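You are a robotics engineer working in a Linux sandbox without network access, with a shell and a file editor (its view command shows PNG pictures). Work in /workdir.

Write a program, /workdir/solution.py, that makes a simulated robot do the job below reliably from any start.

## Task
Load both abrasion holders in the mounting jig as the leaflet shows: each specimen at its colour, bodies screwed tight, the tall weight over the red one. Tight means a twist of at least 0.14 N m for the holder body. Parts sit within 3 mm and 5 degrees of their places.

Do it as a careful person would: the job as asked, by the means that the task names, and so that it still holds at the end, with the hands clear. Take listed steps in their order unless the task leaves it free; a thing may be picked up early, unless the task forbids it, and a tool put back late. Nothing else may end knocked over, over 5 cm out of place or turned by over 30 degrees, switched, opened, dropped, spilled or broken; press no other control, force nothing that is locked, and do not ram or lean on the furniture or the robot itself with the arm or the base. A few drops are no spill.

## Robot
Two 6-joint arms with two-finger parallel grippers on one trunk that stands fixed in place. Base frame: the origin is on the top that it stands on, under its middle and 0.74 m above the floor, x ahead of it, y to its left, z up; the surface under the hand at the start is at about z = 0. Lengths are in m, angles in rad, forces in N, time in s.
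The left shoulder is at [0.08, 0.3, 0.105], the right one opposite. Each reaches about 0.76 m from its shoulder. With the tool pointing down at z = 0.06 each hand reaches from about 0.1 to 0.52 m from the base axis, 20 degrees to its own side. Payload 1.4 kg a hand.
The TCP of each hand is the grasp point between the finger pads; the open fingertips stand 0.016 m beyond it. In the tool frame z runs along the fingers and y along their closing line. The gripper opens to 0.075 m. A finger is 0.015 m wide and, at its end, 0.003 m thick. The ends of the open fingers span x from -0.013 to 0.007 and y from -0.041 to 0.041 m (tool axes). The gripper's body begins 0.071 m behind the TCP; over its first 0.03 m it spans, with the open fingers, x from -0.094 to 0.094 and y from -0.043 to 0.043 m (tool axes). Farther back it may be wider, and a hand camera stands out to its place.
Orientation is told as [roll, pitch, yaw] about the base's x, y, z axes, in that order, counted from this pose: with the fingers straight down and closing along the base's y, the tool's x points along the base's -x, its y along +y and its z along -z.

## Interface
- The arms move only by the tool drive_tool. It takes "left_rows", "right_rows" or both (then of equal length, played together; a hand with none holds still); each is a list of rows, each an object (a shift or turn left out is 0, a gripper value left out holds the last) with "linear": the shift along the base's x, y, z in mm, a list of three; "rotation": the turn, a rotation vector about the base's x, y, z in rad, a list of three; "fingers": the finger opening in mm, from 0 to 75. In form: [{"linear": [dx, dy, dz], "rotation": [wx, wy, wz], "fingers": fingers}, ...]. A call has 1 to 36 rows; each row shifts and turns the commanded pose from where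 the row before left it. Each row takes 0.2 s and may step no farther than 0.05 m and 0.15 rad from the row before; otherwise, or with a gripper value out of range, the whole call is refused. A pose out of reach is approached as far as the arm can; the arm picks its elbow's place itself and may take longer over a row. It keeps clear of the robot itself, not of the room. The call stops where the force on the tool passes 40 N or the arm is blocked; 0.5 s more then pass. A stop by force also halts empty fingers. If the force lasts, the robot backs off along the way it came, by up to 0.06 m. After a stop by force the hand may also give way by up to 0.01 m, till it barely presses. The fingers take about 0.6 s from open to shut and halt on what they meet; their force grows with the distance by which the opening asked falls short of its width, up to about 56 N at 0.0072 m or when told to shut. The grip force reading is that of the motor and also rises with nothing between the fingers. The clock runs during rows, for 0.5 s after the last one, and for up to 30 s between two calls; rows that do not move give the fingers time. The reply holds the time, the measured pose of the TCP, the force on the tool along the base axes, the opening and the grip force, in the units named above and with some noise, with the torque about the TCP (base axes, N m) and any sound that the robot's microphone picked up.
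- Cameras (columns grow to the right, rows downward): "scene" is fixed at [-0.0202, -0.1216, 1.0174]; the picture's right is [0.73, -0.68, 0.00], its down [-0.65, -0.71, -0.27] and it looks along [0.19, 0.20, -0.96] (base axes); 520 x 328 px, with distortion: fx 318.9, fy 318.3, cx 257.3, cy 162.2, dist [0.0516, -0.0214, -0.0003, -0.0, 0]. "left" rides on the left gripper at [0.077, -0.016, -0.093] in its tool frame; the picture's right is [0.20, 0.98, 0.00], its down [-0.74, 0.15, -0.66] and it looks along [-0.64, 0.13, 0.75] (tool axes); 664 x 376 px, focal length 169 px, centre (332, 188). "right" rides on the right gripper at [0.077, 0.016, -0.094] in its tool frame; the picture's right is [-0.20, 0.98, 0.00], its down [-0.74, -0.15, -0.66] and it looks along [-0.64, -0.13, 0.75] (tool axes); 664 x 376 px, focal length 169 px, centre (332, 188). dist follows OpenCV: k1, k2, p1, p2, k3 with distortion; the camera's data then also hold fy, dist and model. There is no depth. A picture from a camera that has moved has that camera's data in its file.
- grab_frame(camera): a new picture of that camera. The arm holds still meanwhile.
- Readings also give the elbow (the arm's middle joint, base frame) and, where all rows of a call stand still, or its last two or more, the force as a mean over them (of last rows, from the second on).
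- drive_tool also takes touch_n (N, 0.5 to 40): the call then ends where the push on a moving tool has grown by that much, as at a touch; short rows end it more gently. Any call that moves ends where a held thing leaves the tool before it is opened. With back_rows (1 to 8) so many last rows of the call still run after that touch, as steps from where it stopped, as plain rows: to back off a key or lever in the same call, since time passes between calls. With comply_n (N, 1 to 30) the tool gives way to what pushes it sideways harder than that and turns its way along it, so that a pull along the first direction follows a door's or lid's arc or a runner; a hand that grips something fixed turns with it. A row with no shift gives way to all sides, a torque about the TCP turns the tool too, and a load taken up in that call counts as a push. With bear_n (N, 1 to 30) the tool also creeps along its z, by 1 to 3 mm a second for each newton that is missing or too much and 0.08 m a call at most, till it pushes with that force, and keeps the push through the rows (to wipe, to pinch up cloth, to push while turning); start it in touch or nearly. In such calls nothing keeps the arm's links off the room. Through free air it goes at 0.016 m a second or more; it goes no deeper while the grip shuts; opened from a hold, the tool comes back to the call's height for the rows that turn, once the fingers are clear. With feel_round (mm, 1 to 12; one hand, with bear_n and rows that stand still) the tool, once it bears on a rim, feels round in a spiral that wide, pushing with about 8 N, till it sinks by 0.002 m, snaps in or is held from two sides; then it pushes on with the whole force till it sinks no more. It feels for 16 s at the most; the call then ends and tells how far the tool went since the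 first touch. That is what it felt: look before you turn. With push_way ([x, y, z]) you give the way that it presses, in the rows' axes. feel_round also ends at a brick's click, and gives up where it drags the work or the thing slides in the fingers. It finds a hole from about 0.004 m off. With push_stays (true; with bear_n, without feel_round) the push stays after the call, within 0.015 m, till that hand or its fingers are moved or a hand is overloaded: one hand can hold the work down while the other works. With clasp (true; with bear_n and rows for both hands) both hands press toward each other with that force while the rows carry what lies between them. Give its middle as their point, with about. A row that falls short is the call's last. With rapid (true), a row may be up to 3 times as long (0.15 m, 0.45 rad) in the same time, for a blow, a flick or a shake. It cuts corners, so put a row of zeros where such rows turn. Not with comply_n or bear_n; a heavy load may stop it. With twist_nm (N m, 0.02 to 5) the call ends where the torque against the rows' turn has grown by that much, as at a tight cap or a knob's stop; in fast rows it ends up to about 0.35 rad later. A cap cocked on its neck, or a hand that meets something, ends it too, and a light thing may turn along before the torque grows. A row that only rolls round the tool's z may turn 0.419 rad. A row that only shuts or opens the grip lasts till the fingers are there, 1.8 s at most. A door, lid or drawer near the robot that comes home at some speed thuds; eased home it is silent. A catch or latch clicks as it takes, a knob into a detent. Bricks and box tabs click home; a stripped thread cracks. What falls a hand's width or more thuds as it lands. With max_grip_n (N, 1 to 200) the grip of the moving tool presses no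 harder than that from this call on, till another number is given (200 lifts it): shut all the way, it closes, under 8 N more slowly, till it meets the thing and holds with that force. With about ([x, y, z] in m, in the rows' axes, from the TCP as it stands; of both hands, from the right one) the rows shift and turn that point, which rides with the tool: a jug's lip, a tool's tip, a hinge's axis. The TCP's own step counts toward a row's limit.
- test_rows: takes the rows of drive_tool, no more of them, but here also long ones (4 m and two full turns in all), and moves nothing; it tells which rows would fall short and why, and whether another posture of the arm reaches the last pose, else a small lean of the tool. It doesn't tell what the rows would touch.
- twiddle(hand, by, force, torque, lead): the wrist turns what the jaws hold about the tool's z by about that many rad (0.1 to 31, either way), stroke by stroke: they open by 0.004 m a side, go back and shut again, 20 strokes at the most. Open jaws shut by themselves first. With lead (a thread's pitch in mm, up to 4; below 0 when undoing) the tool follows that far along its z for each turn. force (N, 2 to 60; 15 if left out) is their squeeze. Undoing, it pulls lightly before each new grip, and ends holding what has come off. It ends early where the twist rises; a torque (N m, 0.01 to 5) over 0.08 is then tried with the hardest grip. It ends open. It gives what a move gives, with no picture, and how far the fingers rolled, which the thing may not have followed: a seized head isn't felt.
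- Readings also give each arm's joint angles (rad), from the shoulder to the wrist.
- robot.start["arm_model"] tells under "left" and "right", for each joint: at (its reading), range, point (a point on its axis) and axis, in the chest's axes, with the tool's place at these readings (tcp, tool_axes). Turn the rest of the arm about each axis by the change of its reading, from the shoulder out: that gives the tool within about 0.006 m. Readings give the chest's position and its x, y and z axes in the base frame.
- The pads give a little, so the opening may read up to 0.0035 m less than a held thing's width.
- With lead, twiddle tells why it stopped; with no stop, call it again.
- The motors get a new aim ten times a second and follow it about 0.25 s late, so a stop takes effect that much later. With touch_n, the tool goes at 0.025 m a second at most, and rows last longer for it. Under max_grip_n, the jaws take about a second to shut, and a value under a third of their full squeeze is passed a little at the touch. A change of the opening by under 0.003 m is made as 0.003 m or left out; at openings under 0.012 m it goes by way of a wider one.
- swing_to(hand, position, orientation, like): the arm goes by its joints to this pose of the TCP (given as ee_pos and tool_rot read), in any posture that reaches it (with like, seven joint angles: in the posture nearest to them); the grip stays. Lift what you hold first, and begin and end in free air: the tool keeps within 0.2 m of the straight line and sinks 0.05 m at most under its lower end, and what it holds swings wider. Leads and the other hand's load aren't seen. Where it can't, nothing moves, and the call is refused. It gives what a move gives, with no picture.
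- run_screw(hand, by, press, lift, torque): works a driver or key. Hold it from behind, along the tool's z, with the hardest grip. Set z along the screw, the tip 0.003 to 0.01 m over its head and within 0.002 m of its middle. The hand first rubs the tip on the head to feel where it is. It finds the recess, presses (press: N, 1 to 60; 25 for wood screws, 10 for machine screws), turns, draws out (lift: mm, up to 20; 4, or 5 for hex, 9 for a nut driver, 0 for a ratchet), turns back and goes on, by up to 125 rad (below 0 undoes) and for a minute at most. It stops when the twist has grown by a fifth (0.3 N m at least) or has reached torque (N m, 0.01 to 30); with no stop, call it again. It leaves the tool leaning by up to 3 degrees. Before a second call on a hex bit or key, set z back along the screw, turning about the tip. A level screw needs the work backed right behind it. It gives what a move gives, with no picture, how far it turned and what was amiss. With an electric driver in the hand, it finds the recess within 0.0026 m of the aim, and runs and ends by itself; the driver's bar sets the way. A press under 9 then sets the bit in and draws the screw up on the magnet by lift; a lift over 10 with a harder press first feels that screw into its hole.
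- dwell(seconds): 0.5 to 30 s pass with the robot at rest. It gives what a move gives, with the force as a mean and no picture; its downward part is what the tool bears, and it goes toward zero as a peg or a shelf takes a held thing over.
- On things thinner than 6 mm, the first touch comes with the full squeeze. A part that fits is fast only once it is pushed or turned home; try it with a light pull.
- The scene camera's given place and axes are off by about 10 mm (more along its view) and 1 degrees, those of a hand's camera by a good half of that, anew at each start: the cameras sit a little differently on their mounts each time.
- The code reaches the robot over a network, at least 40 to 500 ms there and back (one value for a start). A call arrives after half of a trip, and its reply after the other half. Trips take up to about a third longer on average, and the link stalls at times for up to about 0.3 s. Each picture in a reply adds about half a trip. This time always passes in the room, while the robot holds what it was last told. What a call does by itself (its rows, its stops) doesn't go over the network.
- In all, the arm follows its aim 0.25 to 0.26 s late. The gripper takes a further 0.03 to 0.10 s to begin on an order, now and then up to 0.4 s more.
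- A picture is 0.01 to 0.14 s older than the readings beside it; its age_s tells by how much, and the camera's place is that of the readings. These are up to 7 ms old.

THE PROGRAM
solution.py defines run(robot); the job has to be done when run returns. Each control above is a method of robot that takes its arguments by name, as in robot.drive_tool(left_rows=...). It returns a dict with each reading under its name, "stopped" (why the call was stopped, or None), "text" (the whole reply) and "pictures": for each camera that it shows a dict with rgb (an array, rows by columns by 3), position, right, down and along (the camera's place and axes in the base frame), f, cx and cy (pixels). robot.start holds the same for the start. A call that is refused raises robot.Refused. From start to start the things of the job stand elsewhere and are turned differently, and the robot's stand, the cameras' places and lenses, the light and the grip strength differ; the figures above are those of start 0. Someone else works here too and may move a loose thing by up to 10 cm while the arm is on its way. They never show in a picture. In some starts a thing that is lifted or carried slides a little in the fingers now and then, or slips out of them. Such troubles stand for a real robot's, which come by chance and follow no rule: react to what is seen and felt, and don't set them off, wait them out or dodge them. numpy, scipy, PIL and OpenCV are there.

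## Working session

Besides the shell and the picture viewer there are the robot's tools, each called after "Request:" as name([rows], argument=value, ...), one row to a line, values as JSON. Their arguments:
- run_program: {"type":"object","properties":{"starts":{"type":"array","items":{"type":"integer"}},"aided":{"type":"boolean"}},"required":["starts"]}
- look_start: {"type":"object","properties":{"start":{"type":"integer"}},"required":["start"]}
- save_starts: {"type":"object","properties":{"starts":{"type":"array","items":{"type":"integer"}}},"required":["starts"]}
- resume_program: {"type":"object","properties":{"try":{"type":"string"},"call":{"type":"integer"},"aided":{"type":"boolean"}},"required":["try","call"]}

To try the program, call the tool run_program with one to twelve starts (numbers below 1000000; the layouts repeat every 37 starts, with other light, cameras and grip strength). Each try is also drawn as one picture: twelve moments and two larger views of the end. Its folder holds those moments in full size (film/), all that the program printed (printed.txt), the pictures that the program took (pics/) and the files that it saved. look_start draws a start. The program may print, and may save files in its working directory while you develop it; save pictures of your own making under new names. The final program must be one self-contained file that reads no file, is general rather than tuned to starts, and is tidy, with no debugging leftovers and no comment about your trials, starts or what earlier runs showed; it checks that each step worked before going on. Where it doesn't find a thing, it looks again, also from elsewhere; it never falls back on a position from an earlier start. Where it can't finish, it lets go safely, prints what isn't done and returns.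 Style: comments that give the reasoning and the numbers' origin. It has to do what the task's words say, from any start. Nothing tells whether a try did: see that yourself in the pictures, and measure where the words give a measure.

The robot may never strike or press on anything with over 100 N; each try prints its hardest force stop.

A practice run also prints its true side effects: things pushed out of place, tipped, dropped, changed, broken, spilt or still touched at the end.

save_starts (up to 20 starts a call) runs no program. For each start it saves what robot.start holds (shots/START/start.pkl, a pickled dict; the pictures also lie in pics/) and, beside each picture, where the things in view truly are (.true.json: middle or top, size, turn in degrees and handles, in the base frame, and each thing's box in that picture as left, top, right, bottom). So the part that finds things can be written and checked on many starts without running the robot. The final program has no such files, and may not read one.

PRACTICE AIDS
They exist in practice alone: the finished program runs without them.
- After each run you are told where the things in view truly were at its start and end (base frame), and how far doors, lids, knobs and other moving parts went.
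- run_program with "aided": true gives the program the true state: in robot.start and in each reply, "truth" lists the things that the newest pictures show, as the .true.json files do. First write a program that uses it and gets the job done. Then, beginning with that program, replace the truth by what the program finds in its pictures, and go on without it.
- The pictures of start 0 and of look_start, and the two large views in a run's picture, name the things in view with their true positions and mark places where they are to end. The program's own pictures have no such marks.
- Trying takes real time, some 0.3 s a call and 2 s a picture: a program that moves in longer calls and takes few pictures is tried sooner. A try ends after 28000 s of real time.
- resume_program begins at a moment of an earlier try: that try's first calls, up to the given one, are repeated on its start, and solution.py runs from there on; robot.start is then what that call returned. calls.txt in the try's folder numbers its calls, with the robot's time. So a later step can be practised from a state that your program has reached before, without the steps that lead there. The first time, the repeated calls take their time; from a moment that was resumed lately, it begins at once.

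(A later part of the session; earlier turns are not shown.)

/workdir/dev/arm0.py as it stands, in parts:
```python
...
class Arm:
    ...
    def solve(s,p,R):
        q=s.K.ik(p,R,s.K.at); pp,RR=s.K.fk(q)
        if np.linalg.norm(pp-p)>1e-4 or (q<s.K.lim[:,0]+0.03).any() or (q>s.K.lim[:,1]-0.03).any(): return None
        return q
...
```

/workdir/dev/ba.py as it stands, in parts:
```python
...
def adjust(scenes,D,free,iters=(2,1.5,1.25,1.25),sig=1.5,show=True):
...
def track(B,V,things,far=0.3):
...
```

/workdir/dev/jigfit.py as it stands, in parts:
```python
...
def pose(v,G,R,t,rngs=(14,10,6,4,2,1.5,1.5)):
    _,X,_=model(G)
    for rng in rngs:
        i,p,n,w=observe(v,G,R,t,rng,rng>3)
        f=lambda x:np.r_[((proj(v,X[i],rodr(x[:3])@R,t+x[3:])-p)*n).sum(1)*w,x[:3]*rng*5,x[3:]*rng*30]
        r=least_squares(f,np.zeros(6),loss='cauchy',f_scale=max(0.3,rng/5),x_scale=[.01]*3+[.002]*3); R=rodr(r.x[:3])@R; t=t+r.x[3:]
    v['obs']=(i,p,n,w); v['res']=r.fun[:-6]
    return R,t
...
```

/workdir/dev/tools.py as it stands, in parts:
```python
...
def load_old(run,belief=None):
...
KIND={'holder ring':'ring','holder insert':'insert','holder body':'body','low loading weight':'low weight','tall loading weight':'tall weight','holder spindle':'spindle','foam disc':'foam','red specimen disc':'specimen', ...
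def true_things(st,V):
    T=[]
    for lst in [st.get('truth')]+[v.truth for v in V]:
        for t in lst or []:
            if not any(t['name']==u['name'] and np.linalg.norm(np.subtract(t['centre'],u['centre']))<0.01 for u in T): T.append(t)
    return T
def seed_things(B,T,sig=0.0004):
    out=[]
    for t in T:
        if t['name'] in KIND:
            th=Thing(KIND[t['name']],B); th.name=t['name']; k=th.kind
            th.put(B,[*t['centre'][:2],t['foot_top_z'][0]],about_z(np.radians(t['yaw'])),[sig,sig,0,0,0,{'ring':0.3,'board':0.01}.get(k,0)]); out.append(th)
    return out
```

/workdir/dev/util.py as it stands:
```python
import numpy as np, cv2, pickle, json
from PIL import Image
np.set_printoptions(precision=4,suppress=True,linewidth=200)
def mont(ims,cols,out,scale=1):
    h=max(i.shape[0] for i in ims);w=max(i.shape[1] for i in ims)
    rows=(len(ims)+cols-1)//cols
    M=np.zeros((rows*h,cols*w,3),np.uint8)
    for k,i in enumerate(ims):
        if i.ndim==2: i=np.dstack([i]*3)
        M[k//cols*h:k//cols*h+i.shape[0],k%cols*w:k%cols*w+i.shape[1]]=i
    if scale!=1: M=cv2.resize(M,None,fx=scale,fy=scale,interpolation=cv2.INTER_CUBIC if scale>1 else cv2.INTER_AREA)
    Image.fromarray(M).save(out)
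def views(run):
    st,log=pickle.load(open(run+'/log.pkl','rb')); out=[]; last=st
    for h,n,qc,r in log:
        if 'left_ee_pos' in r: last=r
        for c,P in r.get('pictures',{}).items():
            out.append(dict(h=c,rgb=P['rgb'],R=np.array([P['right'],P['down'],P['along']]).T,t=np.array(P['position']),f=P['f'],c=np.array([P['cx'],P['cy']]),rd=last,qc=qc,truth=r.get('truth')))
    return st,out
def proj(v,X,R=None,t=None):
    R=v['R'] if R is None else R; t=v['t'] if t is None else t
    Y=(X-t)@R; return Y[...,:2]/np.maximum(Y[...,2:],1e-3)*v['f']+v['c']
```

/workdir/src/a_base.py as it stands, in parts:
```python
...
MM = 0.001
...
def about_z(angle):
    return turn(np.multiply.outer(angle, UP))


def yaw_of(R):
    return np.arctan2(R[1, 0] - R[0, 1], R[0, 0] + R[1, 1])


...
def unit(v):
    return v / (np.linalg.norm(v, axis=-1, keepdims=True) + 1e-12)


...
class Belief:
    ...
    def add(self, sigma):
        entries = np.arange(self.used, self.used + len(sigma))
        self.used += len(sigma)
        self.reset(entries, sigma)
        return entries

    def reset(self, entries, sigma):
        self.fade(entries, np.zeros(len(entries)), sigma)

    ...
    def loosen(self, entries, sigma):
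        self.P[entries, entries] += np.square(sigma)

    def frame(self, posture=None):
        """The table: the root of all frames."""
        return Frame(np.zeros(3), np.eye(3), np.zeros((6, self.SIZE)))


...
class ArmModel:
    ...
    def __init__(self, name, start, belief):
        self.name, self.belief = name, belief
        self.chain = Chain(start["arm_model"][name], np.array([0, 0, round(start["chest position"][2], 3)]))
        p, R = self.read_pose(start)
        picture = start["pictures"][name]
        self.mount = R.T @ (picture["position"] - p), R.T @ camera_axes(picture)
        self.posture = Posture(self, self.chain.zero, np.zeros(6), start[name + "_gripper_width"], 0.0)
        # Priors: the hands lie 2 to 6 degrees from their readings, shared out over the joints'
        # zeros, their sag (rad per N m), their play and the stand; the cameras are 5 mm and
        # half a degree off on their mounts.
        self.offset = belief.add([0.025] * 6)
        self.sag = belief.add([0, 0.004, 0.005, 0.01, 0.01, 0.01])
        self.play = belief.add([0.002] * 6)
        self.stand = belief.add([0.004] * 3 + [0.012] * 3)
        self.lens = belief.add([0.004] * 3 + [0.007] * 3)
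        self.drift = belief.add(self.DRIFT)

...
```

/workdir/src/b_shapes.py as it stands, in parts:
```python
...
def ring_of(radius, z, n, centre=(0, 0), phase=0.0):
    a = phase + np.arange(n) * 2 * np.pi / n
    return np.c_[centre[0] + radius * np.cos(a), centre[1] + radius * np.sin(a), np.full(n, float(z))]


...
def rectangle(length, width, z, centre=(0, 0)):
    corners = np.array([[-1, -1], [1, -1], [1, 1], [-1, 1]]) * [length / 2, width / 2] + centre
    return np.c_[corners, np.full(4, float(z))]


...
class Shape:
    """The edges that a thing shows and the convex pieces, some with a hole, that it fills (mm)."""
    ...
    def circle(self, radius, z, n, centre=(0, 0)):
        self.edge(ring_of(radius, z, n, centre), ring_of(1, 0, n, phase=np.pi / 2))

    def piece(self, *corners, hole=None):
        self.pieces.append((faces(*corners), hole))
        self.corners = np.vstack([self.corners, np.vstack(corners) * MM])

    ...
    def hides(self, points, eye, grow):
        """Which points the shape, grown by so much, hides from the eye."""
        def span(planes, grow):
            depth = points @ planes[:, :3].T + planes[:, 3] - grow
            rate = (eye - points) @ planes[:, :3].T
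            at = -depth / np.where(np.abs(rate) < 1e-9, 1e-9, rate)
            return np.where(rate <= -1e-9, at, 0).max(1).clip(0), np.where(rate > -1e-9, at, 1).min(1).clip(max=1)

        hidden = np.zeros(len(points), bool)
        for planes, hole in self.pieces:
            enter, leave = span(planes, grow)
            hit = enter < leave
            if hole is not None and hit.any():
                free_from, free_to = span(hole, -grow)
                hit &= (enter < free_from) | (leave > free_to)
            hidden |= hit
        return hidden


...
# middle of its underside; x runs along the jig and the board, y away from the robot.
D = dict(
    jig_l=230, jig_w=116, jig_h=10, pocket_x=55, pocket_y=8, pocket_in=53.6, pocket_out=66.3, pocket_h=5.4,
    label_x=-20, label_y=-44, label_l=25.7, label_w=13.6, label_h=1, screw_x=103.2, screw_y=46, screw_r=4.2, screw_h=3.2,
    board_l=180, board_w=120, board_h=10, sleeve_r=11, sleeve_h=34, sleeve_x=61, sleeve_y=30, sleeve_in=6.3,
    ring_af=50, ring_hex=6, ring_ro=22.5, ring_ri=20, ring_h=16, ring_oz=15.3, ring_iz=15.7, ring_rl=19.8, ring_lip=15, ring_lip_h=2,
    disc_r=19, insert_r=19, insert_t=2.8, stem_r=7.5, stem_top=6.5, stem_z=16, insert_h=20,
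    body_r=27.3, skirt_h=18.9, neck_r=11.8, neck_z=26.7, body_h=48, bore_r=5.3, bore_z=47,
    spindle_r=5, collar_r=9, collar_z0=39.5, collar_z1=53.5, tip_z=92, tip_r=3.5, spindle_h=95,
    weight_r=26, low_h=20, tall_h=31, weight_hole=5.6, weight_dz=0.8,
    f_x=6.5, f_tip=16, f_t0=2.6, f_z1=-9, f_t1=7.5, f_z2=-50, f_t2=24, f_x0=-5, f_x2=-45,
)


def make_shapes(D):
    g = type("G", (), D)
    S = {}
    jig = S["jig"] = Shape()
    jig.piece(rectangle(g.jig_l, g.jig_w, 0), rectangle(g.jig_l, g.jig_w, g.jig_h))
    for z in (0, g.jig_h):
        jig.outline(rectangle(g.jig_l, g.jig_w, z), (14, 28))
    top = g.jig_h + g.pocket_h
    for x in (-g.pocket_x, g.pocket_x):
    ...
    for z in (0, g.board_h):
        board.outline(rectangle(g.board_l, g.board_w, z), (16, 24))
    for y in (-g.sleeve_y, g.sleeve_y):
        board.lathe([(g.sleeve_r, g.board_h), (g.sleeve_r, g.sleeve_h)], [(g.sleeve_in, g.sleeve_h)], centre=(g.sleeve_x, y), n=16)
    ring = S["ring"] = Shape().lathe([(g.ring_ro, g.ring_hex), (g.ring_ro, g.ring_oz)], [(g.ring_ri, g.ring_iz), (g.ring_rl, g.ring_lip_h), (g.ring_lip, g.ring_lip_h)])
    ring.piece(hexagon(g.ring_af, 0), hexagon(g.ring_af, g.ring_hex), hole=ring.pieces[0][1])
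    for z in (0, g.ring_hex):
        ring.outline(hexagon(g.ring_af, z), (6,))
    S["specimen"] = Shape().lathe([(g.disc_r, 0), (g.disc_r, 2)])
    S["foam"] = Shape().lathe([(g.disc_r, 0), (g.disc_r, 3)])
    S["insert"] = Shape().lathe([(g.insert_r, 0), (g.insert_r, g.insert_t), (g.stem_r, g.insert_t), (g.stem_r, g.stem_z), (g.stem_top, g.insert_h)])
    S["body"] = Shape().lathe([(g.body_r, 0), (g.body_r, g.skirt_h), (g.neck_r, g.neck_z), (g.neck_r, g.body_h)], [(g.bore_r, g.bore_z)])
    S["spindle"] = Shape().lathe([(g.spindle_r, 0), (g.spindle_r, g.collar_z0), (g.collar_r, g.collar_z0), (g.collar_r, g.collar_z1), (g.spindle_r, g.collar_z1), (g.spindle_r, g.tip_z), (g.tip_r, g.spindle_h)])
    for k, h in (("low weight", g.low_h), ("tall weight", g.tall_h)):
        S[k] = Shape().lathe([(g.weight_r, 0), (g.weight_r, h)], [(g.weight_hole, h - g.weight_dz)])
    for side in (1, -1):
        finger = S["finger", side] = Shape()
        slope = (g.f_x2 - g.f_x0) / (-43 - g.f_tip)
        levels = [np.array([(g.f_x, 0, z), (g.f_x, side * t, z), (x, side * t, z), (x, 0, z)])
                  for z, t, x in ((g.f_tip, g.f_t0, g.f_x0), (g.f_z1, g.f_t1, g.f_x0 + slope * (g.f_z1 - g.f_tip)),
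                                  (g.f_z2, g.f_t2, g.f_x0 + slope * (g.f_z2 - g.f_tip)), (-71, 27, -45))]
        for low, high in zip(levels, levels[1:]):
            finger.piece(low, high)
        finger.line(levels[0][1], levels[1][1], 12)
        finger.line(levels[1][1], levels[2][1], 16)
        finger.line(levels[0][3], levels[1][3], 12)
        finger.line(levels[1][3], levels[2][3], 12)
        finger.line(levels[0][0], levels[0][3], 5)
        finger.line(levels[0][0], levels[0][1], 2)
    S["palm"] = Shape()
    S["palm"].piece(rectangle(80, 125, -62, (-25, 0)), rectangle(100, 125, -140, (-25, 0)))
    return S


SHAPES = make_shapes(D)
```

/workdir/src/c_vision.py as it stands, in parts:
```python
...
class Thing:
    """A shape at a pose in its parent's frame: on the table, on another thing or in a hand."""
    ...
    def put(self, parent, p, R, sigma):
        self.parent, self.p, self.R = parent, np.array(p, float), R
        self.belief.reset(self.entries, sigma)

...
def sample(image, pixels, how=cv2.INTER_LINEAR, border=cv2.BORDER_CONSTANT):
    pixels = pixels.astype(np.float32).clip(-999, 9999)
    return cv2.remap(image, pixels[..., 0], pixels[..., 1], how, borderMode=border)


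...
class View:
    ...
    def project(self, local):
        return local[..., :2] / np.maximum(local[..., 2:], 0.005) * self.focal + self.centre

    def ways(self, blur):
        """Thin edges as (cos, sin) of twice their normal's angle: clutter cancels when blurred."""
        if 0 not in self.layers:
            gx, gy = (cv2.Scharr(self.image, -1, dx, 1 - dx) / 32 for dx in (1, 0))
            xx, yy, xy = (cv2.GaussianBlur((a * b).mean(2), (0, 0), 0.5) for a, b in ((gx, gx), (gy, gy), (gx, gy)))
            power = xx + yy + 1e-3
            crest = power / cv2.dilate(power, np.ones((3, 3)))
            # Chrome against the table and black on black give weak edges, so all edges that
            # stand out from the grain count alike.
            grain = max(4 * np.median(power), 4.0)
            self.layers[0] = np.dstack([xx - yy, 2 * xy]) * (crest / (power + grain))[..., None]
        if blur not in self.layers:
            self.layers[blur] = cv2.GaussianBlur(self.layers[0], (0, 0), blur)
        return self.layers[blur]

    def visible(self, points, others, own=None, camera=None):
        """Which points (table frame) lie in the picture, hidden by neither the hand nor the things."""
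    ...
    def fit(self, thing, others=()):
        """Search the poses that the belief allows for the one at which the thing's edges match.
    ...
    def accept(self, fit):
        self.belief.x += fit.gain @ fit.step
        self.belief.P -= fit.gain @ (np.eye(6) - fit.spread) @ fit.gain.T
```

```bash
cd /workdir; python - <<'E'
s=open('src/b_shapes.py').read()
i=s.index('D = dict(');j=s.index('def make_shapes')
s=s[:i]+'''D = dict(
    jig_l=230, jig_w=115.8, jig_h=11, pocket_x=55, pocket_y=8, pocket_in=53.6, pocket_out=66, pocket_h=5.8,
    label_x=-20, label_y=-44, label_l=25.8, label_w=13.8, label_h=1.1, screw_x=103.2, screw_y=46.1, screw_r=4.3, screw_h=3.3,
    board_l=180, board_w=120, board_h=8.5, sleeve_r=10.8, sleeve_h=33.4, sleeve_x=62, sleeve_y=30, sleeve_in=6.3,
    ring_af=50.1, ring_hex=5.9, ring_ro=22.4, ring_ri=19.6, ring_oz=15.2, ring_iz=14.7, ring_rl=19.6, ring_lip=14.3, ring_lip_h=1.6,
    disc_r=18.7, insert_r=18.5, insert_t=3.5, stem_r=7.35, stem_top=6.5, stem_z=15.3, insert_h=20,
    body_r=27.6, skirt_h=18.3, neck_r=11.95, neck_z=26.3, body_h=48, bore_r=5.3, bore_z=46.8,
    spindle_r=4.9, collar_r=8.5, collar_z0=39.8, collar_z1=54, tip_z=91.2, tip_r=3.3, spindle_h=95,
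    weight_r=26.8, low_h=19.6, tall_h=30.7, weight_hole=6.2, weight_dz=1.4,
    f_x=6.5, f_tip=16, f_t0=2.6, f_z1=-10.9, f_t1=7.4, f_z2=-50, f_t2=23.7, f_x0=-5.9, f_x2=-49.8,
    leaf_l=420, leaf_w=193, leaf_h=265,
)


'''+s[j:]
s=s.replace('''    S["palm"] = Shape()''','''    S["leaflet"] = Shape()
    S["leaflet"].piece(rectangle(g.leaf_l, g.leaf_w, 0), rectangle(g.leaf_l, 6, g.leaf_h))
    S["palm"] = Shape()''')
open('src/b_shapes.py','w').write(s)
s=open('src/a_base.py').read()
s=s.replace("belief.add([0.004] * 3 + [0.012] * 3)","belief.add([0.008, 0.004, 0.003] + [0.015] * 3)").replace("belief.add([0.004] * 3 + [0.007] * 3)","belief.add([0.005] * 3 + [0.007] * 3)")
s=s.replace('''    def frame(self, posture=None):
        """The table''','''    def copy(self):
        return self.x.copy(), self.P.copy()

    def restore(self, copy):
        self.x, self.P = copy[0].copy(), copy[1].copy()

    def measure(self, J, miss, sigma):
        gain = np.linalg.solve(J @ self.P @ J.T + np.eye(len(J)) * sigma ** 2, J @ self.P).T
        self.x += gain @ miss
        self.P -= gain @ J @ self.P

    def frame(self, posture=None):
        """The table''')
open('src/a_base.py','w').write(s)
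s=open('src/c_vision.py').read()
s=s.replace('''    def ways(self, blur):''','''    def pixels(self, points):
        camera = self.camera()
        return self.project((points - camera.p) @ camera.R)

    def on_level(self, pixel, z):
        """Where a pixel's ray meets the height z, and the area (m2) that the pixel covers there."""
        camera = self.camera()
        ray = camera.R @ np.append((pixel - self.centre) / self.focal, 1)
        depth = (camera.p[2] - z) / max(-ray[2], 1e-3)
        return camera.p + depth * ray, (depth / self.focal) ** 2 / max(-ray[2], 1e-3)

    def pin(self, thing, point, pixel):
        """Tell the belief that this point of the thing shows at that pixel."""
        camera, frame = self.camera(), thing.frame(self.posture)
        at = frame.p + frame.R @ point
        local = (at - camera.p) @ camera.R
        pull = np.c_[np.eye(2), -local[:2] / local[2]] @ camera.R.T * self.focal / local[2]
        self.belief.measure(np.c_[pull, np.cross(at, pull)] @ (frame.J - camera.J), pixel - self.project(local), 1.5)

    def tints(self):
        """Per pixel: the logarithms of red over green, blue over green, and brightness."""
        if "tints" not in self.layers:
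            r, g, b = np.log(cv2.GaussianBlur(self.image, (0, 0), 0.7) + 12).transpose(2, 0, 1)
            self.layers["tints"] = np.dstack([r - g, b - g, (r + g + b) / 3])
        return self.layers["tints"]

    def spots(self, colour):
        """Middle pixel, place and area of each red or blue patch, taken as lying 15 mm high."""
        red, blue, _ = self.tints().transpose(2, 0, 1)
        mask = (red > 0.33) & (red - blue > 0.3) & (blue > -0.22) if colour == "red" else (blue > 0.14) & (blue - red > 0.35)
        _, _, stats, middles = cv2.connectedComponentsWithStats(mask.astype(np.uint8))
        found = []
        for count, pixel in zip(stats[1:, cv2.CC_STAT_AREA], middles[1:]):
            place, area = self.on_level(pixel, 0.015)
            if count >= 6 and np.linalg.norm(place - self.camera().p) < 0.6:
                found.append((pixel, place, area * count))
        return found

    def ways(self, blur):''')
open('src/c_vision.py','w').write(s)
E
cat > tmp/t.py <<'E'
import sys,glob; sys.path.insert(0,'dev')
from ba import *
MARKS={'jig':(np.array([[-75,-44,12],[35,-44,12]])*MM,355e-6),'board':(np.array([[-60,-30,22],[0,-30,22]])*MM,1130e-6)}
def anchor(thing,views):
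    B=thing.belief; marks,area=MARKS[thing.kind]; gap=np.linalg.norm(marks[1]-marks[0]); H=[]
    for v in views:
        blue,red=([s for s in v.spots(c) if 0.4<s[2]/area<2] for c in('blue','red'))
        for b in blue:
            for r in red:
                if 0.7<np.linalg.norm(b[1]-r[1])/gap<1.35: H.append((np.linalg.norm((b[1]+r[1])/2-v.camera().p),v,b,r))
    H.sort(key=lambda h:h[0]); before=B.copy(); known=thing.parent is not None
    for d,v,b,r in H[:10]:
        for first,second in((b,r),(r,b)):
            B.reset(v.arm.drift,v.arm.DRIFT)
            if not known:
                way=second[1]-first[1]; R=about_z(np.arctan2(way[1],way[0]))
                thing.put(B,((first[1]+second[1])/2-R@marks.mean(0))*[1,1,0],R,[.1,.1,0,0,0,.3])
            for m,s in zip(marks,(first,second)): v.pin(thing,m,s[0])
            f=v.fit(thing); print('   ',thing.kind,v.arm.name,'%.2f'%d,first is b,'%.2f %d %.1f'%f[:3])
            if f.quality>0.4 and f.points>120: v.accept(f); return v
            B.restore(before)
    if not known: thing.parent=None
scenes=[]
for run in sorted(glob.glob('runs/008_*')):
    st,B,arms,V=load_old(run); print(run)
    things=seed_things(B,true_things(st,V),0.0004); things=[t for t in things if t.kind!='spindle']
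    things.sort(key=lambda t:t.kind!='board'); jig=Thing('jig',B); P0=B.P.copy()
    first=[]
    for a in arms.values():
        W=[v for v in V if v.arm is a]
        for v in W[:3]:
            for f in v.hand[:2]:
                r=v.fit(f)
                if r.quality>0.4: v.accept(r)
        first.append(anchor(jig,W))
    P0[jig.entries,jig.entries]=np.array([.1,.1,0,0,0,.3])**2
    V.sort(key=lambda v:np.abs(v.posture.q-[f for f in first if f.arm is v.arm][0].posture.q).sum())
    _,V,_=track(B,V,[jig]+things,0.35); scenes.append((B,V,P0)); B.arms=arms; B.things=[jig]+things; B.run=run
    for v in V: v.layers={}; v.rgb=None
    print(jig.frame().p,np.degrees(yaw_of(jig.frame().R)))
fixed=('board_l','board_w','f_x','f_tip','insert_h','body_h','spindle_h','ring_h')
adjust(scenes,dict(D),[k for k in D if k[:3] in('jig','poc','boa','f_x','f_t','low','tal','wei') and k not in fixed],(2,1.5,1.25))
for n in('offset','sag','play','stand','lens'):
    for h in('left','right'):
        X=np.array([B.x[getattr(B.arms[h],n)] for B,_,_ in scenes])*1000; print(n,h,X.mean(0).round(1),X.std(0).round(1))
print('drift',np.std([v.drift for _,V,_ in scenes for v in V],0)*1000)
pickle.dump({B.run:(B.x,[(t.kind,t.frame().p,t.frame().R) for t in B.things]) for B,_,_ in scenes},open('tmp/ref.pkl','wb'))
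E
time python tmp/t.py
```

```text
runs/008_start0
    jig left 0.29 True 0.59 288 1.1
    jig right 0.43 True 0.63 331 1.2
[0.282 0.11  0.   ] -90.00968552554366
runs/008_start1
    jig left 0.30 True 0.63 268 0.8
    jig right 0.48 True 0.62 285 1.2
[0.332 0.109 0.   ] -90.01503521164058
runs/008_start11
    jig left 0.51 True 0.53 243 1.2
    jig right 0.32 True 0.52 194 2.3
[ 0.37  -0.113  0.   ] -45.00285462507952
runs/008_start15
    jig left 0.39 True 0.64 297 3.6
    jig right 0.44 True 0.67 301 1.3
[0.312 0.055 0.   ] -135.01177767109283
runs/008_start16
    jig right 0.30 True 0.65 252 2.0Traceback (most recent call last):
  File "/workdir/tmp/t.py", line 37, in <module>
    V.sort(key=lambda v:np.abs(v.posture.q-[f for f in first if f.arm is v.arm][0].posture.q).sum())
    ~~~~~~^^^^^^^^^^^^^^^^^^^^^^^^^^^^^^^^^^^^^^^^^^^^^^^^^^^^^^^^^^^^^^^^^^^^^^^^^^^^^^^^^^^^^^^^^^
  File "/workdir/tmp/t.py", line 37, in <lambda>
    V.sort(key=lambda v:np.abs(v.posture.q-[f for f in first if f.arm is v.arm][0].posture.q).sum())
                                                                ^^^^^
AttributeError: 'NoneType' object has no attribute 'arm'

real	0m8.627s
user	0m9.128s
sys	0m0.674s
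```

```bash
cd /workdir; cat > tmp/t3.py <<'E'
import sys,glob; sys.path.insert(0,'dev')
from ba import *
ims=[]
for s,ks in((16,(3,4,6)),(21,(3,6,11)),(23,(2,3,11)),(25,(2,3,11))):
    st,B,arms,V=load_old('runs/008_start%d'%s)
    for k in ks:
        v=V[k]; im=v.rgb.copy()
        for c,col in(('red',(255,255,0)),('blue',(0,255,255))):
            for p,pl,a in v.spots(c):
                if 1e-4<a<3e-3: cv2.circle(im,tuple(p.astype(int)),6,col,1)
        ims.append(im[::-1,::-1][100:])
mont(ims,3,'tmp/a.png',0.9)
E
python tmp/t3.py
```

```text
(no output)
```

View /workdir/tmp/a.png

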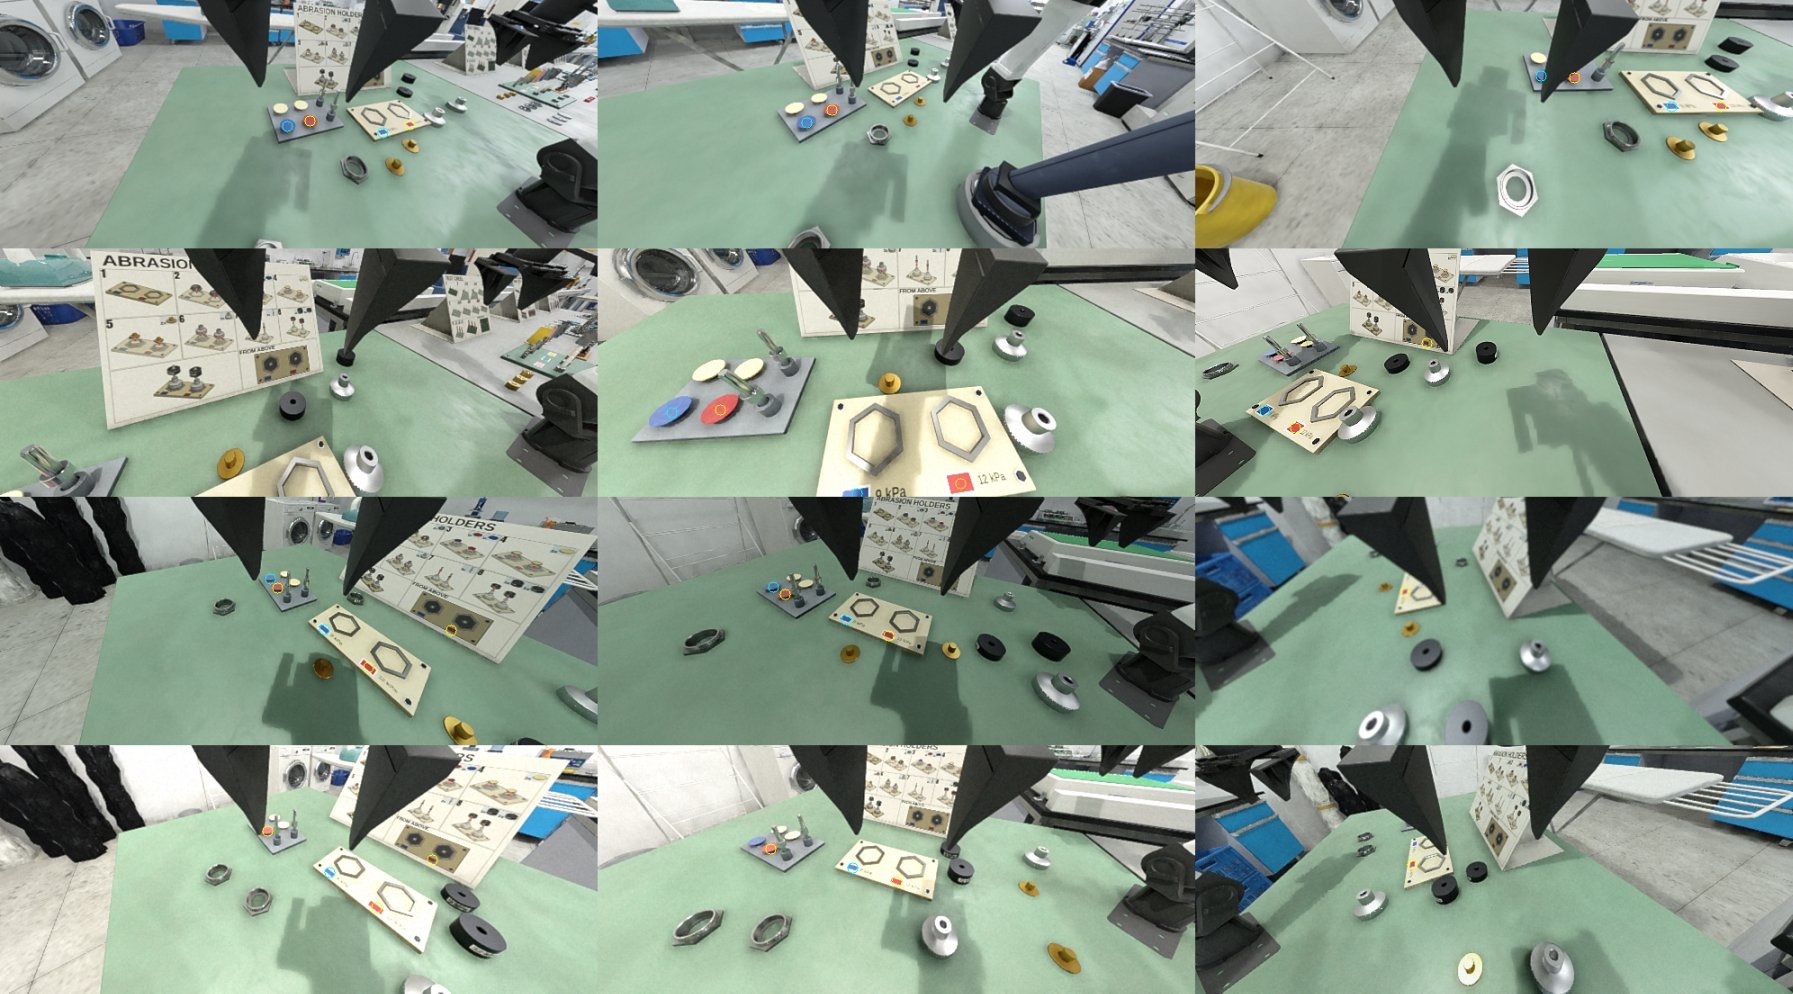

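```bash
cd /workdir; python - <<'E'
s=open('src/c_vision.py').read()
i=s.index('    def tints(self)');j=s.index('        _, _, stats, middles')
s=s[:i]+'''    def tints(self):
        """Logarithms of red over green, blue over green and brightness, less those of the table.

        Taking the green table as the reference removes the camera's colour cast and exposure.
        """
        if "tints" not in self.layers:
            r, g, b = np.log(self.image + 12).transpose(2, 0, 1)
            tints = np.dstack([r - g, b - g, (r + g + b) / 3])
            near = tints[:self.size[1] // 2:3, ::3].reshape(-1, 3)      # the half that looks down
            green = (near[:, :2] < -0.06).all(1)
            table = np.median(near[green], 0) if green.sum() > 300 else np.array([-0.2, -0.2, 5.0])
            self.layers["tints"] = (tints - table).astype(np.float32)
        return self.layers["tints"]

    def mask(self, colour):
        """Which pixels have that colour; the limits lie about halfway between the colours."""
        if colour not in self.layers:
            red, blue, light = self.tints().transpose(2, 0, 1)
            if colour == "table":
                mask = (red + blue < 0.2) & (np.abs(red - blue) < 0.13) & (light > -1.1)
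            elif colour == "red":
                mask = (red > 0.5) & (red - blue > 0.25) & (blue > -0.02)
            elif colour == "blue":
                mask = (blue > 0.3) & (blue - red > 0.23)
            elif colour == "yellow":
                mask = (red > 0.18) & (red - blue > 0.25) & (blue < 0.05)
            else:
                mask = light < -0.55
            self.layers[colour] = mask.astype(np.float32)
        return self.layers[colour]

    def spots(self, colour):
        """Middle pixel, place and area of each patch of a colour, taken as lying 15 mm high."""
        mask = self.mask(colour)
'''+s[j:]
open('src/c_vision.py','w').write(s)
E
cat > tmp/t3.py <<'E'
import sys,glob; sys.path.insert(0,'dev')
from ba import *
ims=[]
for s,ks in((16,(3,11)),(21,(6,11)),(23,(3,11)),(25,(3,11)),(0,(3,6)),(9,(3,11))):
    st,B,arms,V=load_old('runs/008_start%d'%s)
    for k in ks:
        v=V[k]; im=np.full_like(v.rgb,255)
        for c,col in(('black',(0,0,0)),('table',(0,160,0)),('yellow',(255,200,0)),('red',(255,0,0)),('blue',(0,0,255))): im[v.mask(c)>0]=col
        ims.append(im[::-1,::-1][100:])
mont(ims,3,'tmp/a.png',0.8)
E
python tmp/t3.py
```

```text
(no output)
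```

View /workdir/tmp/a.png

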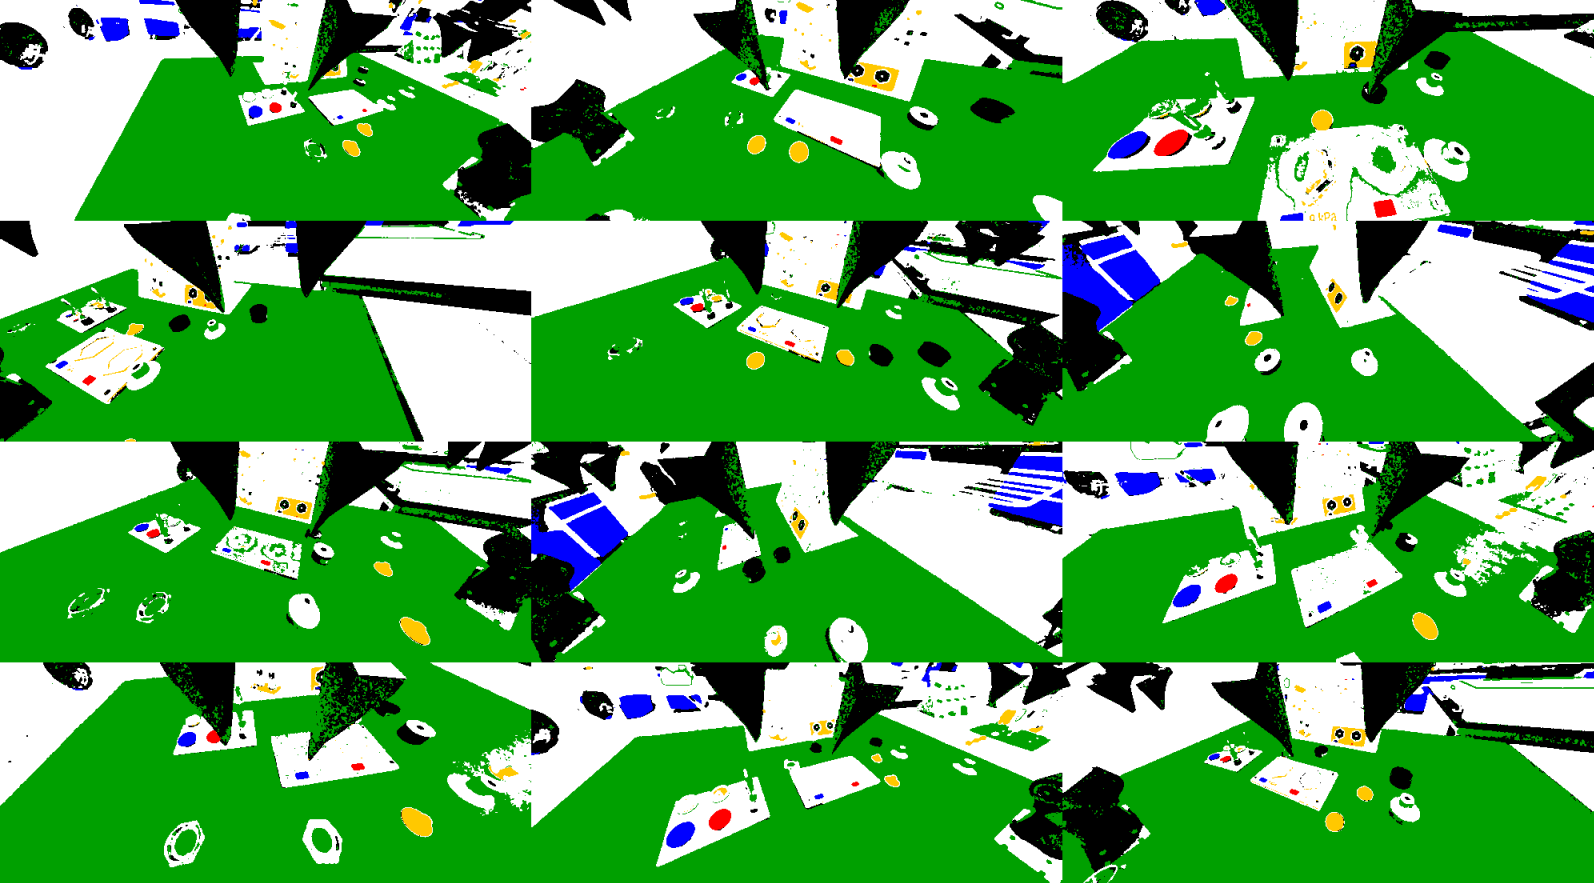

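```bash
cd /workdir; python - <<'E'
s=open('src/c_vision.py').read()
s=s.replace('''            elif colour == "red":
''','''            elif colour == "odd":
                # Chrome mirrors the table's colour, but it isn't as even as the table.
                rough = cv2.morphologyEx(light, cv2.MORPH_GRADIENT, np.ones((3, 3))) > 0.2
                mask = rough | (self.mask("table") == 0)
            elif colour == "red":
''')
s=s.replace('''    pixels = pixels.astype(np.float32).clip(-999, 9999)
''','''    pixels = pixels.astype(np.float32).clip(-999, 9999)
''')
open('src/c_vision.py','w').write(s)
s=open('src/b_shapes.py').read()
s=s.replace('''        def span(planes, grow):
            depth''','''        low, high = self.corners.min(0), self.corners.max(0)
        rays, middle = unit(eye - points), (low + high) / 2 - points
        passing = middle - rays * (middle * rays).sum(1, keepdims=True).clip(0)
        near = np.linalg.norm(passing, axis=1) < np.linalg.norm(high - low) / 2 + 0.002
        if not near.any():
            return near
        points = points[near]

        def span(planes, grow):
            depth''').replace('''            hidden |= hit
        return hidden''','''            hidden |= hit
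        near[near] = hidden
        return near''')
open('src/b_shapes.py','w').write(s)
E
cat > src/d_scene.py <<'E'
from c_vision import *  # dev


# ---------------------------------------------------------------------------- the scene

LOOSE = ("ring", "ring", "insert", "insert", "body", "body", "low weight", "tall weight")
# Where the two coloured patches lie on the jig (labels) and the board (specimens), and their area.
PATCHES = {"jig": (np.array([[-75, -44, 12], [35, -44, 12]]) * MM, 355e-6),
           "board": (np.array([[-60, -30, 22], [0, -30, 22]]) * MM, 1130e-6)}
# The least share of a shape's edges that has to match. Right fits reach about 0.6 on painted
# and 0.4 on chrome things, wrong ones about half of that.
GOOD = {"jig": 0.38, "board": 0.33, "specimen": 0.35, "foam": 0.35, "ring": 0.25, "insert": 0.28,
        "body": 0.28, "spindle": 0.15, "low weight": 0.3, "tall weight": 0.3}


def lying(spread, yaw=0.0):
    """The uncertainty of a thing that lies flat on its parent."""
    return [spread, spread, 0, 0, 0, yaw]


class Scene:
    """All things of the job, and the ways to find them in pictures."""

    def __init__(self, belief, feet):
        self.belief, self.feet = belief, feet
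        self.jig, self.board, self.leaflet = (Thing(kind, belief) for kind in ("jig", "board", "leaflet"))
        self.specimens, self.foams, self.spindles = (
            [Thing(kind, belief) for _ in range(2)] for kind in ("specimen", "foam", "spindle"))
        self.loose = [Thing(kind, belief) for kind in LOOSE]
        self.probe = Thing("ring", belief)
        self.colours = {}       # for the jig and the board: which colour lies first along x

    def things(self):
        every = (self.jig, self.board, self.leaflet, *self.specimens, *self.foams, *self.spindles, *self.loose)
        return [thing for thing in every if thing.parent]

    def locate(self, view, thing):
        """Fit a thing to a picture, and believe the fit if it is good and not far-fetched."""
        fit = view.fit(thing, self.things())
        enough = 90 if thing in (self.jig, self.board) else 25
        good = fit.quality > GOOD[thing.kind] and fit.points >= enough and fit.shift < 6
        if good:
            view.accept(fit)
        return good

    def recall(self, view):
        """Place an earlier picture's camera anew, by the jig and the board where it shows them."""
        self.belief.reset(view.arm.drift, view.arm.DRIFT)
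        return [self.locate(view, thing) for thing in (self.jig, self.board) if thing.parent]

    def find_plate(self, plate, views):
        """Find the jig or the board by its blue and red patch; return the picture that shows it."""
        marks, area = PATCHES[plate.kind]
        pairs = []
        for view in views:
            blues, reds = ([s for s in view.spots(c) if 0.15 < s[2] / area < 2.5] for c in ("blue", "red"))
            pairs += [(view, blue, red) for blue in blues for red in reds
                      if 0.65 < np.linalg.norm(blue[1] - red[1]) / np.linalg.norm(marks[1] - marks[0]) < 1.4]
        pairs.sort(key=lambda pair: np.linalg.norm(pair[1][1] + pair[2][1] - 2 * pair[0].camera().p))
        known, before = plate.parent, self.belief.copy()
        for view, blue, red in pairs[:12]:
            for colours, spots in ((("blue", "red"), (blue, red)), (("red", "blue"), (red, blue))):
                self.belief.reset(view.arm.drift, view.arm.DRIFT)
                if not known:
                    way = spots[1][1] - spots[0][1]
                    R = about_z(np.arctan2(way[1], way[0]))
                    plate.put(self.belief, (spots[0][1] - R @ marks[0]) * [1, 1, 0], R, lying(0.1, 0.3))
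                for mark, spot in zip(marks, spots):
                    view.pin(plate, mark, spot[0])
                self.belief.loosen(plate.entries, lying(0 if known else 0.002, 0 if known else 0.02))
                if self.locate(view, plate):
                    self.colours[plate] = colours
                    return view
                self.belief.restore(before)
        plate.parent = known
        return None

    def stock_board(self):
        """The discs lie on 20 mm high pedestals in a 60 mm grid; the spindles stand in sleeves."""
        for i in range(2):
            self.specimens[i].put(self.board, [0.06 * i - 0.06, -0.03, 0.02], np.eye(3), lying(0.001))
            self.foams[i].put(self.board, [0.06 * i - 0.06, 0.03, 0.02], np.eye(3), lying(0.001))
            self.spindles[i].put(self.board, [0.062, 0.06 * i - 0.03, 0.01], np.eye(3), [4e-4, 4e-4, 0, 0.01, 0.01, 0])

    def find_leaflet(self, views):
        """Find the leaflet's stand behind the jig: its face hides the table, and green lies round it."""
        along = np.linspace(-0.2, 0.2, 9)
        face = [(x, -0.0965 + z * 0.364, z) for x in along for z in (0.008, 0.03)]
        face += [(x, -0.0965 + z * 0.364, z) for x in (-0.2, 0.2) for z in (0.06, 0.1, 0.15)]
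        around = [(x, y, 0) for x in along for y in (-0.105, -0.125)]
        around += [(x, y, 0) for x in (-0.22, -0.24, 0.22, 0.24) for y in (-0.095, -0.085)]
        points = np.array(face + around)
        sign = np.r_[-np.ones(len(face)), np.ones(len(around))]
        jig = self.jig.frame()
        best = np.array([0, 0.3, 0])
        for span, count in (((0.3, 0.16, 0.36), (25, 17, 9)), ((0.025, 0.02, 0.09), (9, 9, 9))):
            poses = best + np.stack(np.meshgrid(*(np.linspace(-s, s, n) for s, n in zip(span, count))), -1).reshape(-1, 3)
            at = (points @ np.swapaxes(about_z(poses[:, 2]), 1, 2) + poses[:, None] * [1, 1, 0]) @ jig.R.T + jig.p
            total, seen = 0, 0
            for view in views:
                pixels = view.pixels(at)
                total = total + sample((2 * view.mask("table") - 1) * view.free(), pixels)
                seen = seen + sample(view.free(), pixels)
            score = (total / (seen + 1) * sign).mean(1)
            best = poses[score.argmax()]
        self.leaflet.put(self.belief, jig.p + jig.R @ (best * [1, 1, 0]), jig.R @ about_z(best[2]), [0] * 6)
        return score.max()

    def odd_places(self, views):
        """Places of about a part's size that differ from the table in all pictures that show them."""
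        cell = 0.004
        grid = np.stack(np.meshgrid(np.arange(-0.08, 0.76, cell), np.arange(-0.76, 0.76, cell), 0.008, indexing="ij"), -1)[:, :, 0]
        total, weight, plain = (np.zeros(grid.shape[:2], np.float32) for _ in range(3))
        for view in views:
            camera = view.camera()
            distance = np.linalg.norm(grid - camera.p, axis=2)
            seen = distance < 0.62
            seen[seen] = view.visible(grid[seen], self.things())
            sharpness = seen * camera.p[2] / distance ** 3
            total += sharpness * sample(view.mask("odd"), view.pixels(grid))
            weight += sharpness
        for foot, radius in self.feet:
            weight *= np.linalg.norm(grid[..., :2] - foot[:2], axis=2) > radius
        known = (weight > 0).astype(np.float32)
        odd = total / (weight + 1e-6) * known

        def share(inner, outer):
            radius = np.hypot(*np.mgrid[-16:17, -16:17]) * cell
            kernel = ((radius >= inner) & (radius < outer)).astype(np.float32)
            count = cv2.filter2D(known, -1, kernel, borderType=cv2.BORDER_CONSTANT)
            return cv2.filter2D(odd, -1, kernel, borderType=cv2.BORDER_CONSTANT) / (count + 0.15 * kernel.sum())

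        inside, outside = share(0, 0.024), share(0.034, 0.06)
        score = cv2.GaussianBlur(inside - 0.6 * outside, (0, 0), 1)
        peaks = (score == cv2.dilate(score, np.ones((9, 9)))) & (score > 0.18) & (outside < 0.65)
        self.debug = odd, score  # dev
        return (grid[peaks] * [1, 1, 0])[np.argsort(-score[peaks])][:24]

    def rate(self, kind, place, views):
        """How well a part of that kind, near that place, explains the pictures; and its pose."""
        probe, before = self.probe, self.belief.copy()
        probe.kind, probe.shape = kind, SHAPES[kind]
        probe.put(self.belief, place, np.eye(3), lying(0.008, 0.4 if kind == "ring" else 0))
        fits = []
        for view in views:
            self.belief.reset(view.arm.drift, view.arm.DRIFT)
            fits.append(view.fit(probe, self.things()))
            if fits[-1].quality > 0.2:
                view.accept(fits[-1])
        frame = probe.frame()
        self.belief.restore(before)
        tints = {c: np.mean([sample(v.mask(c), v.pixels(ring_of(0.013, 0.012, 12) + frame.p)[None]).mean() for v in views])
                 for c in ("yellow", "black", "odd")}
        return np.mean([f.quality for f in fits]), frame, tints, fits
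E
python - <<'E'
s=open('/workdir/src/c_vision.py').read()
s=s.replace('''    def spots(self, colour):''','''    def free(self):
        """Which pixels the hand leaves free."""
        if "free" not in self.layers:
            camera = self.camera()
            pixels = np.stack(np.meshgrid(*(np.arange(2, n, 4) for n in self.size)), -1)
            rays = np.dstack([(pixels - self.centre) / self.focal, np.ones(pixels.shape[:2])])
            free = self.visible(camera.p + 0.5 * rays.reshape(-1, 3) @ camera.R.T, ()).reshape(pixels.shape[:2])
            self.layers["free"] = cv2.resize(free.astype(np.float32), tuple(self.size), interpolation=cv2.INTER_NEAREST)
        return self.layers["free"]

    def spots(self, colour):''')
open('/workdir/src/c_vision.py','w').write(s)
E
cat > tmp/t.py <<'E'
import sys,glob; sys.path.insert(0,'dev')
from tools import *
from d_scene import *
rows=[];maps=[]
for run in sorted(glob.glob('runs/008_*')):
    t0=time.time(); st,B,arms,V=load_old(run); T=true_things(st,V)
    S=Scene(B,[(np.zeros(3),0.055)]+[(a.chain.foot,0.07) for a in arms.values()])
    for a in arms.values():
        W=[v for v in V if v.arm is a]
        for v in W[:3]:
            for f in v.hand[:2]:
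                r=v.fit(f)
                if r.quality>0.4: v.accept(r)
        f=S.find_plate(S.jig,W)
        if f is None: print('no jig',a.name); continue
        W.sort(key=lambda v:np.abs(v.posture.q-f.posture.q).sum())
        for v in W: S.recall(v)
    f=S.find_plate(S.board,V)
    if f: S.stock_board()
    n=np.sum([S.recall(v) for v in V],0); sc=S.find_leaflet(V)
    tl=[t for t in T if t['name']=='leaflet'][0]; tb=[t for t in T if t['name']=='specimen board'][0]
    print(run,n,'board',f and (S.board.frame().p-tb['centre'])[:2]*1000,'leaf %.2f'%sc,(S.leaflet.frame().p-tl['centre'])[:2]*1000,round(np.degrees(yaw_of(S.leaflet.frame().R))-tl['yaw']),'%.1fs'%(time.time()-t0),end=' ')
    C=S.odd_places(V); TP=[t for t in T if KIND.get(t['name']) in LOOSE]
    print(len(C),[(KIND[t['name']][:4],int(1000*np.linalg.norm(C[:,:2]-t['centre'][:2],axis=1).min())) for t in TP if np.linalg.norm(C[:,:2]-t['centre'][:2],axis=1).min()>0.008],len(TP))
    im=np.dstack([S.debug[0]*255]*3).clip(0,255).astype('u1')
    for c in C: cv2.circle(im,(int((c[1]+.76)/.004),int((c[0]+.08)/.004)),8,(255,0,0))
    maps.append(im[::-1,::-1])
    for c in C:
        d=[np.linalg.norm(c[:2]-t['centre'][:2]) for t in TP]; tk=KIND[TP[np.argmin(d)]['name']] if min(d)<0.02 else 'none'
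        W=[v for v in V if v.visible(ring_of(0.025,0.02,8)+c,S.things()).sum()>=7]; W.sort(key=lambda v:np.linalg.norm(v.camera().p-c))
        if not W: continue
        R={k:S.rate(k,c,W[:3]) for k in dict.fromkeys(LOOSE)}
        rows.append((run,tk,np.linalg.norm(W[0].camera().p-c),len(W),{k:(r[0],r[2],np.linalg.norm(r[1].p[:2]-TP[np.argmin(d)]['centre'][:2])) for k,r in R.items()}))
pickle.dump(rows,open('tmp/rows.pkl','wb')); mont(maps,4,'tmp/a.png')
E
time python tmp/t.py
```

```text
runs/008_start0 [11 11] board [-5.403  7.691] leaf 0.84 [ 6.131 16.376] 0 2.4s 24 [('low ', 10), ('ring', 103)] 8
runs/008_start1 [11 11] board [-8.699  1.85 ] leaf 0.78 [ 1.626 -0.292] 0 2.2s 24 [('ring', 199), ('inse', 13), ('low ', 10), ('ring', 11), ('inse', 9), ('tall', 16)] 8
runs/008_start11 [12 10] board [-9.483  1.928] leaf 0.81 [0.203 5.21 ] 1 1.9s 24 [('ring', 10), ('inse', 16), ('ring', 11), ('inse', 19), ('tall', 20)] 8
runs/008_start15 [11 10] board [-16.707  10.622] leaf 0.79 [-4.242  5.328] 1 2.2s 24 [('ring', 33), ('inse', 22), ('low ', 13), ('ring', 20), ('inse', 12), ('body', 16), ('body', 13)] 8
runs/008_start16 [12  7] board [  2.276 -12.346] leaf 0.82 [  3.646 -12.396] -3 2.1s 24 [('ring', 8), ('inse', 8), ('low ', 18), ('ring', 8), ('inse', 11), ('tall', 26), ('body', 12), ('body', 17)] 8
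runs/008_start21 [5 5] board [22.589 -4.326] leaf 0.86 [ 22.531 -10.785] -2 2.1s 24 [('ring', 27), ('low ', 11), ('ring', 27), ('inse', 9), ('tall', 11), ('body', 14), ('body', 11)] 8
no jig right
runs/008_start23 [12  9] board [  5.072 -13.403] leaf 0.85 [ -2.538 -17.297] -1 2.5s 24 [('ring', 14), ('inse', 8), ('ring', 14), ('inse', 8), ('body', 10)] 8
runs/008_start24 [10  9] board [-8.098  3.038] leaf 0.84 [1.921 3.924] 2 1.9s 24 [('ring', 17), ('ring', 8), ('inse', 11)] 8
runs/008_start25 [12  8] board [4.433 7.613] leaf 0.80 [15.106  4.582] 0 2.0s 24 [('inse', 8), ('low ', 11), ('tall', 8), ('body', 11)] 8
runs/008_start29 [10 11] board [-3.539  1.989] leaf 0.85 [ 7.455 -4.8  ] -1 2.0s 24 [('ring', 8), ('tall', 11)] 8
runs/008_start35 [11 10] board [-2.875  7.223] leaf 0.88 [11.953 12.314] 1 2.0s 24 [('ring', 166), ('low ', 12), ('inse', 10), ('body', 10)] 8
runs/008_start9 [10 12] board [7.24  5.768] leaf 0.84 [18.4   7.56] 3 2.0s 24 [('ring', 12), ('inse', 13), ('low ', 8), ('ring', 8), ('inse', 12), ('tall', 47), ('body', 20), ('body', 22)] 8
real	2m34.480s
user	2m38.675s
sys	0m1.488s
```

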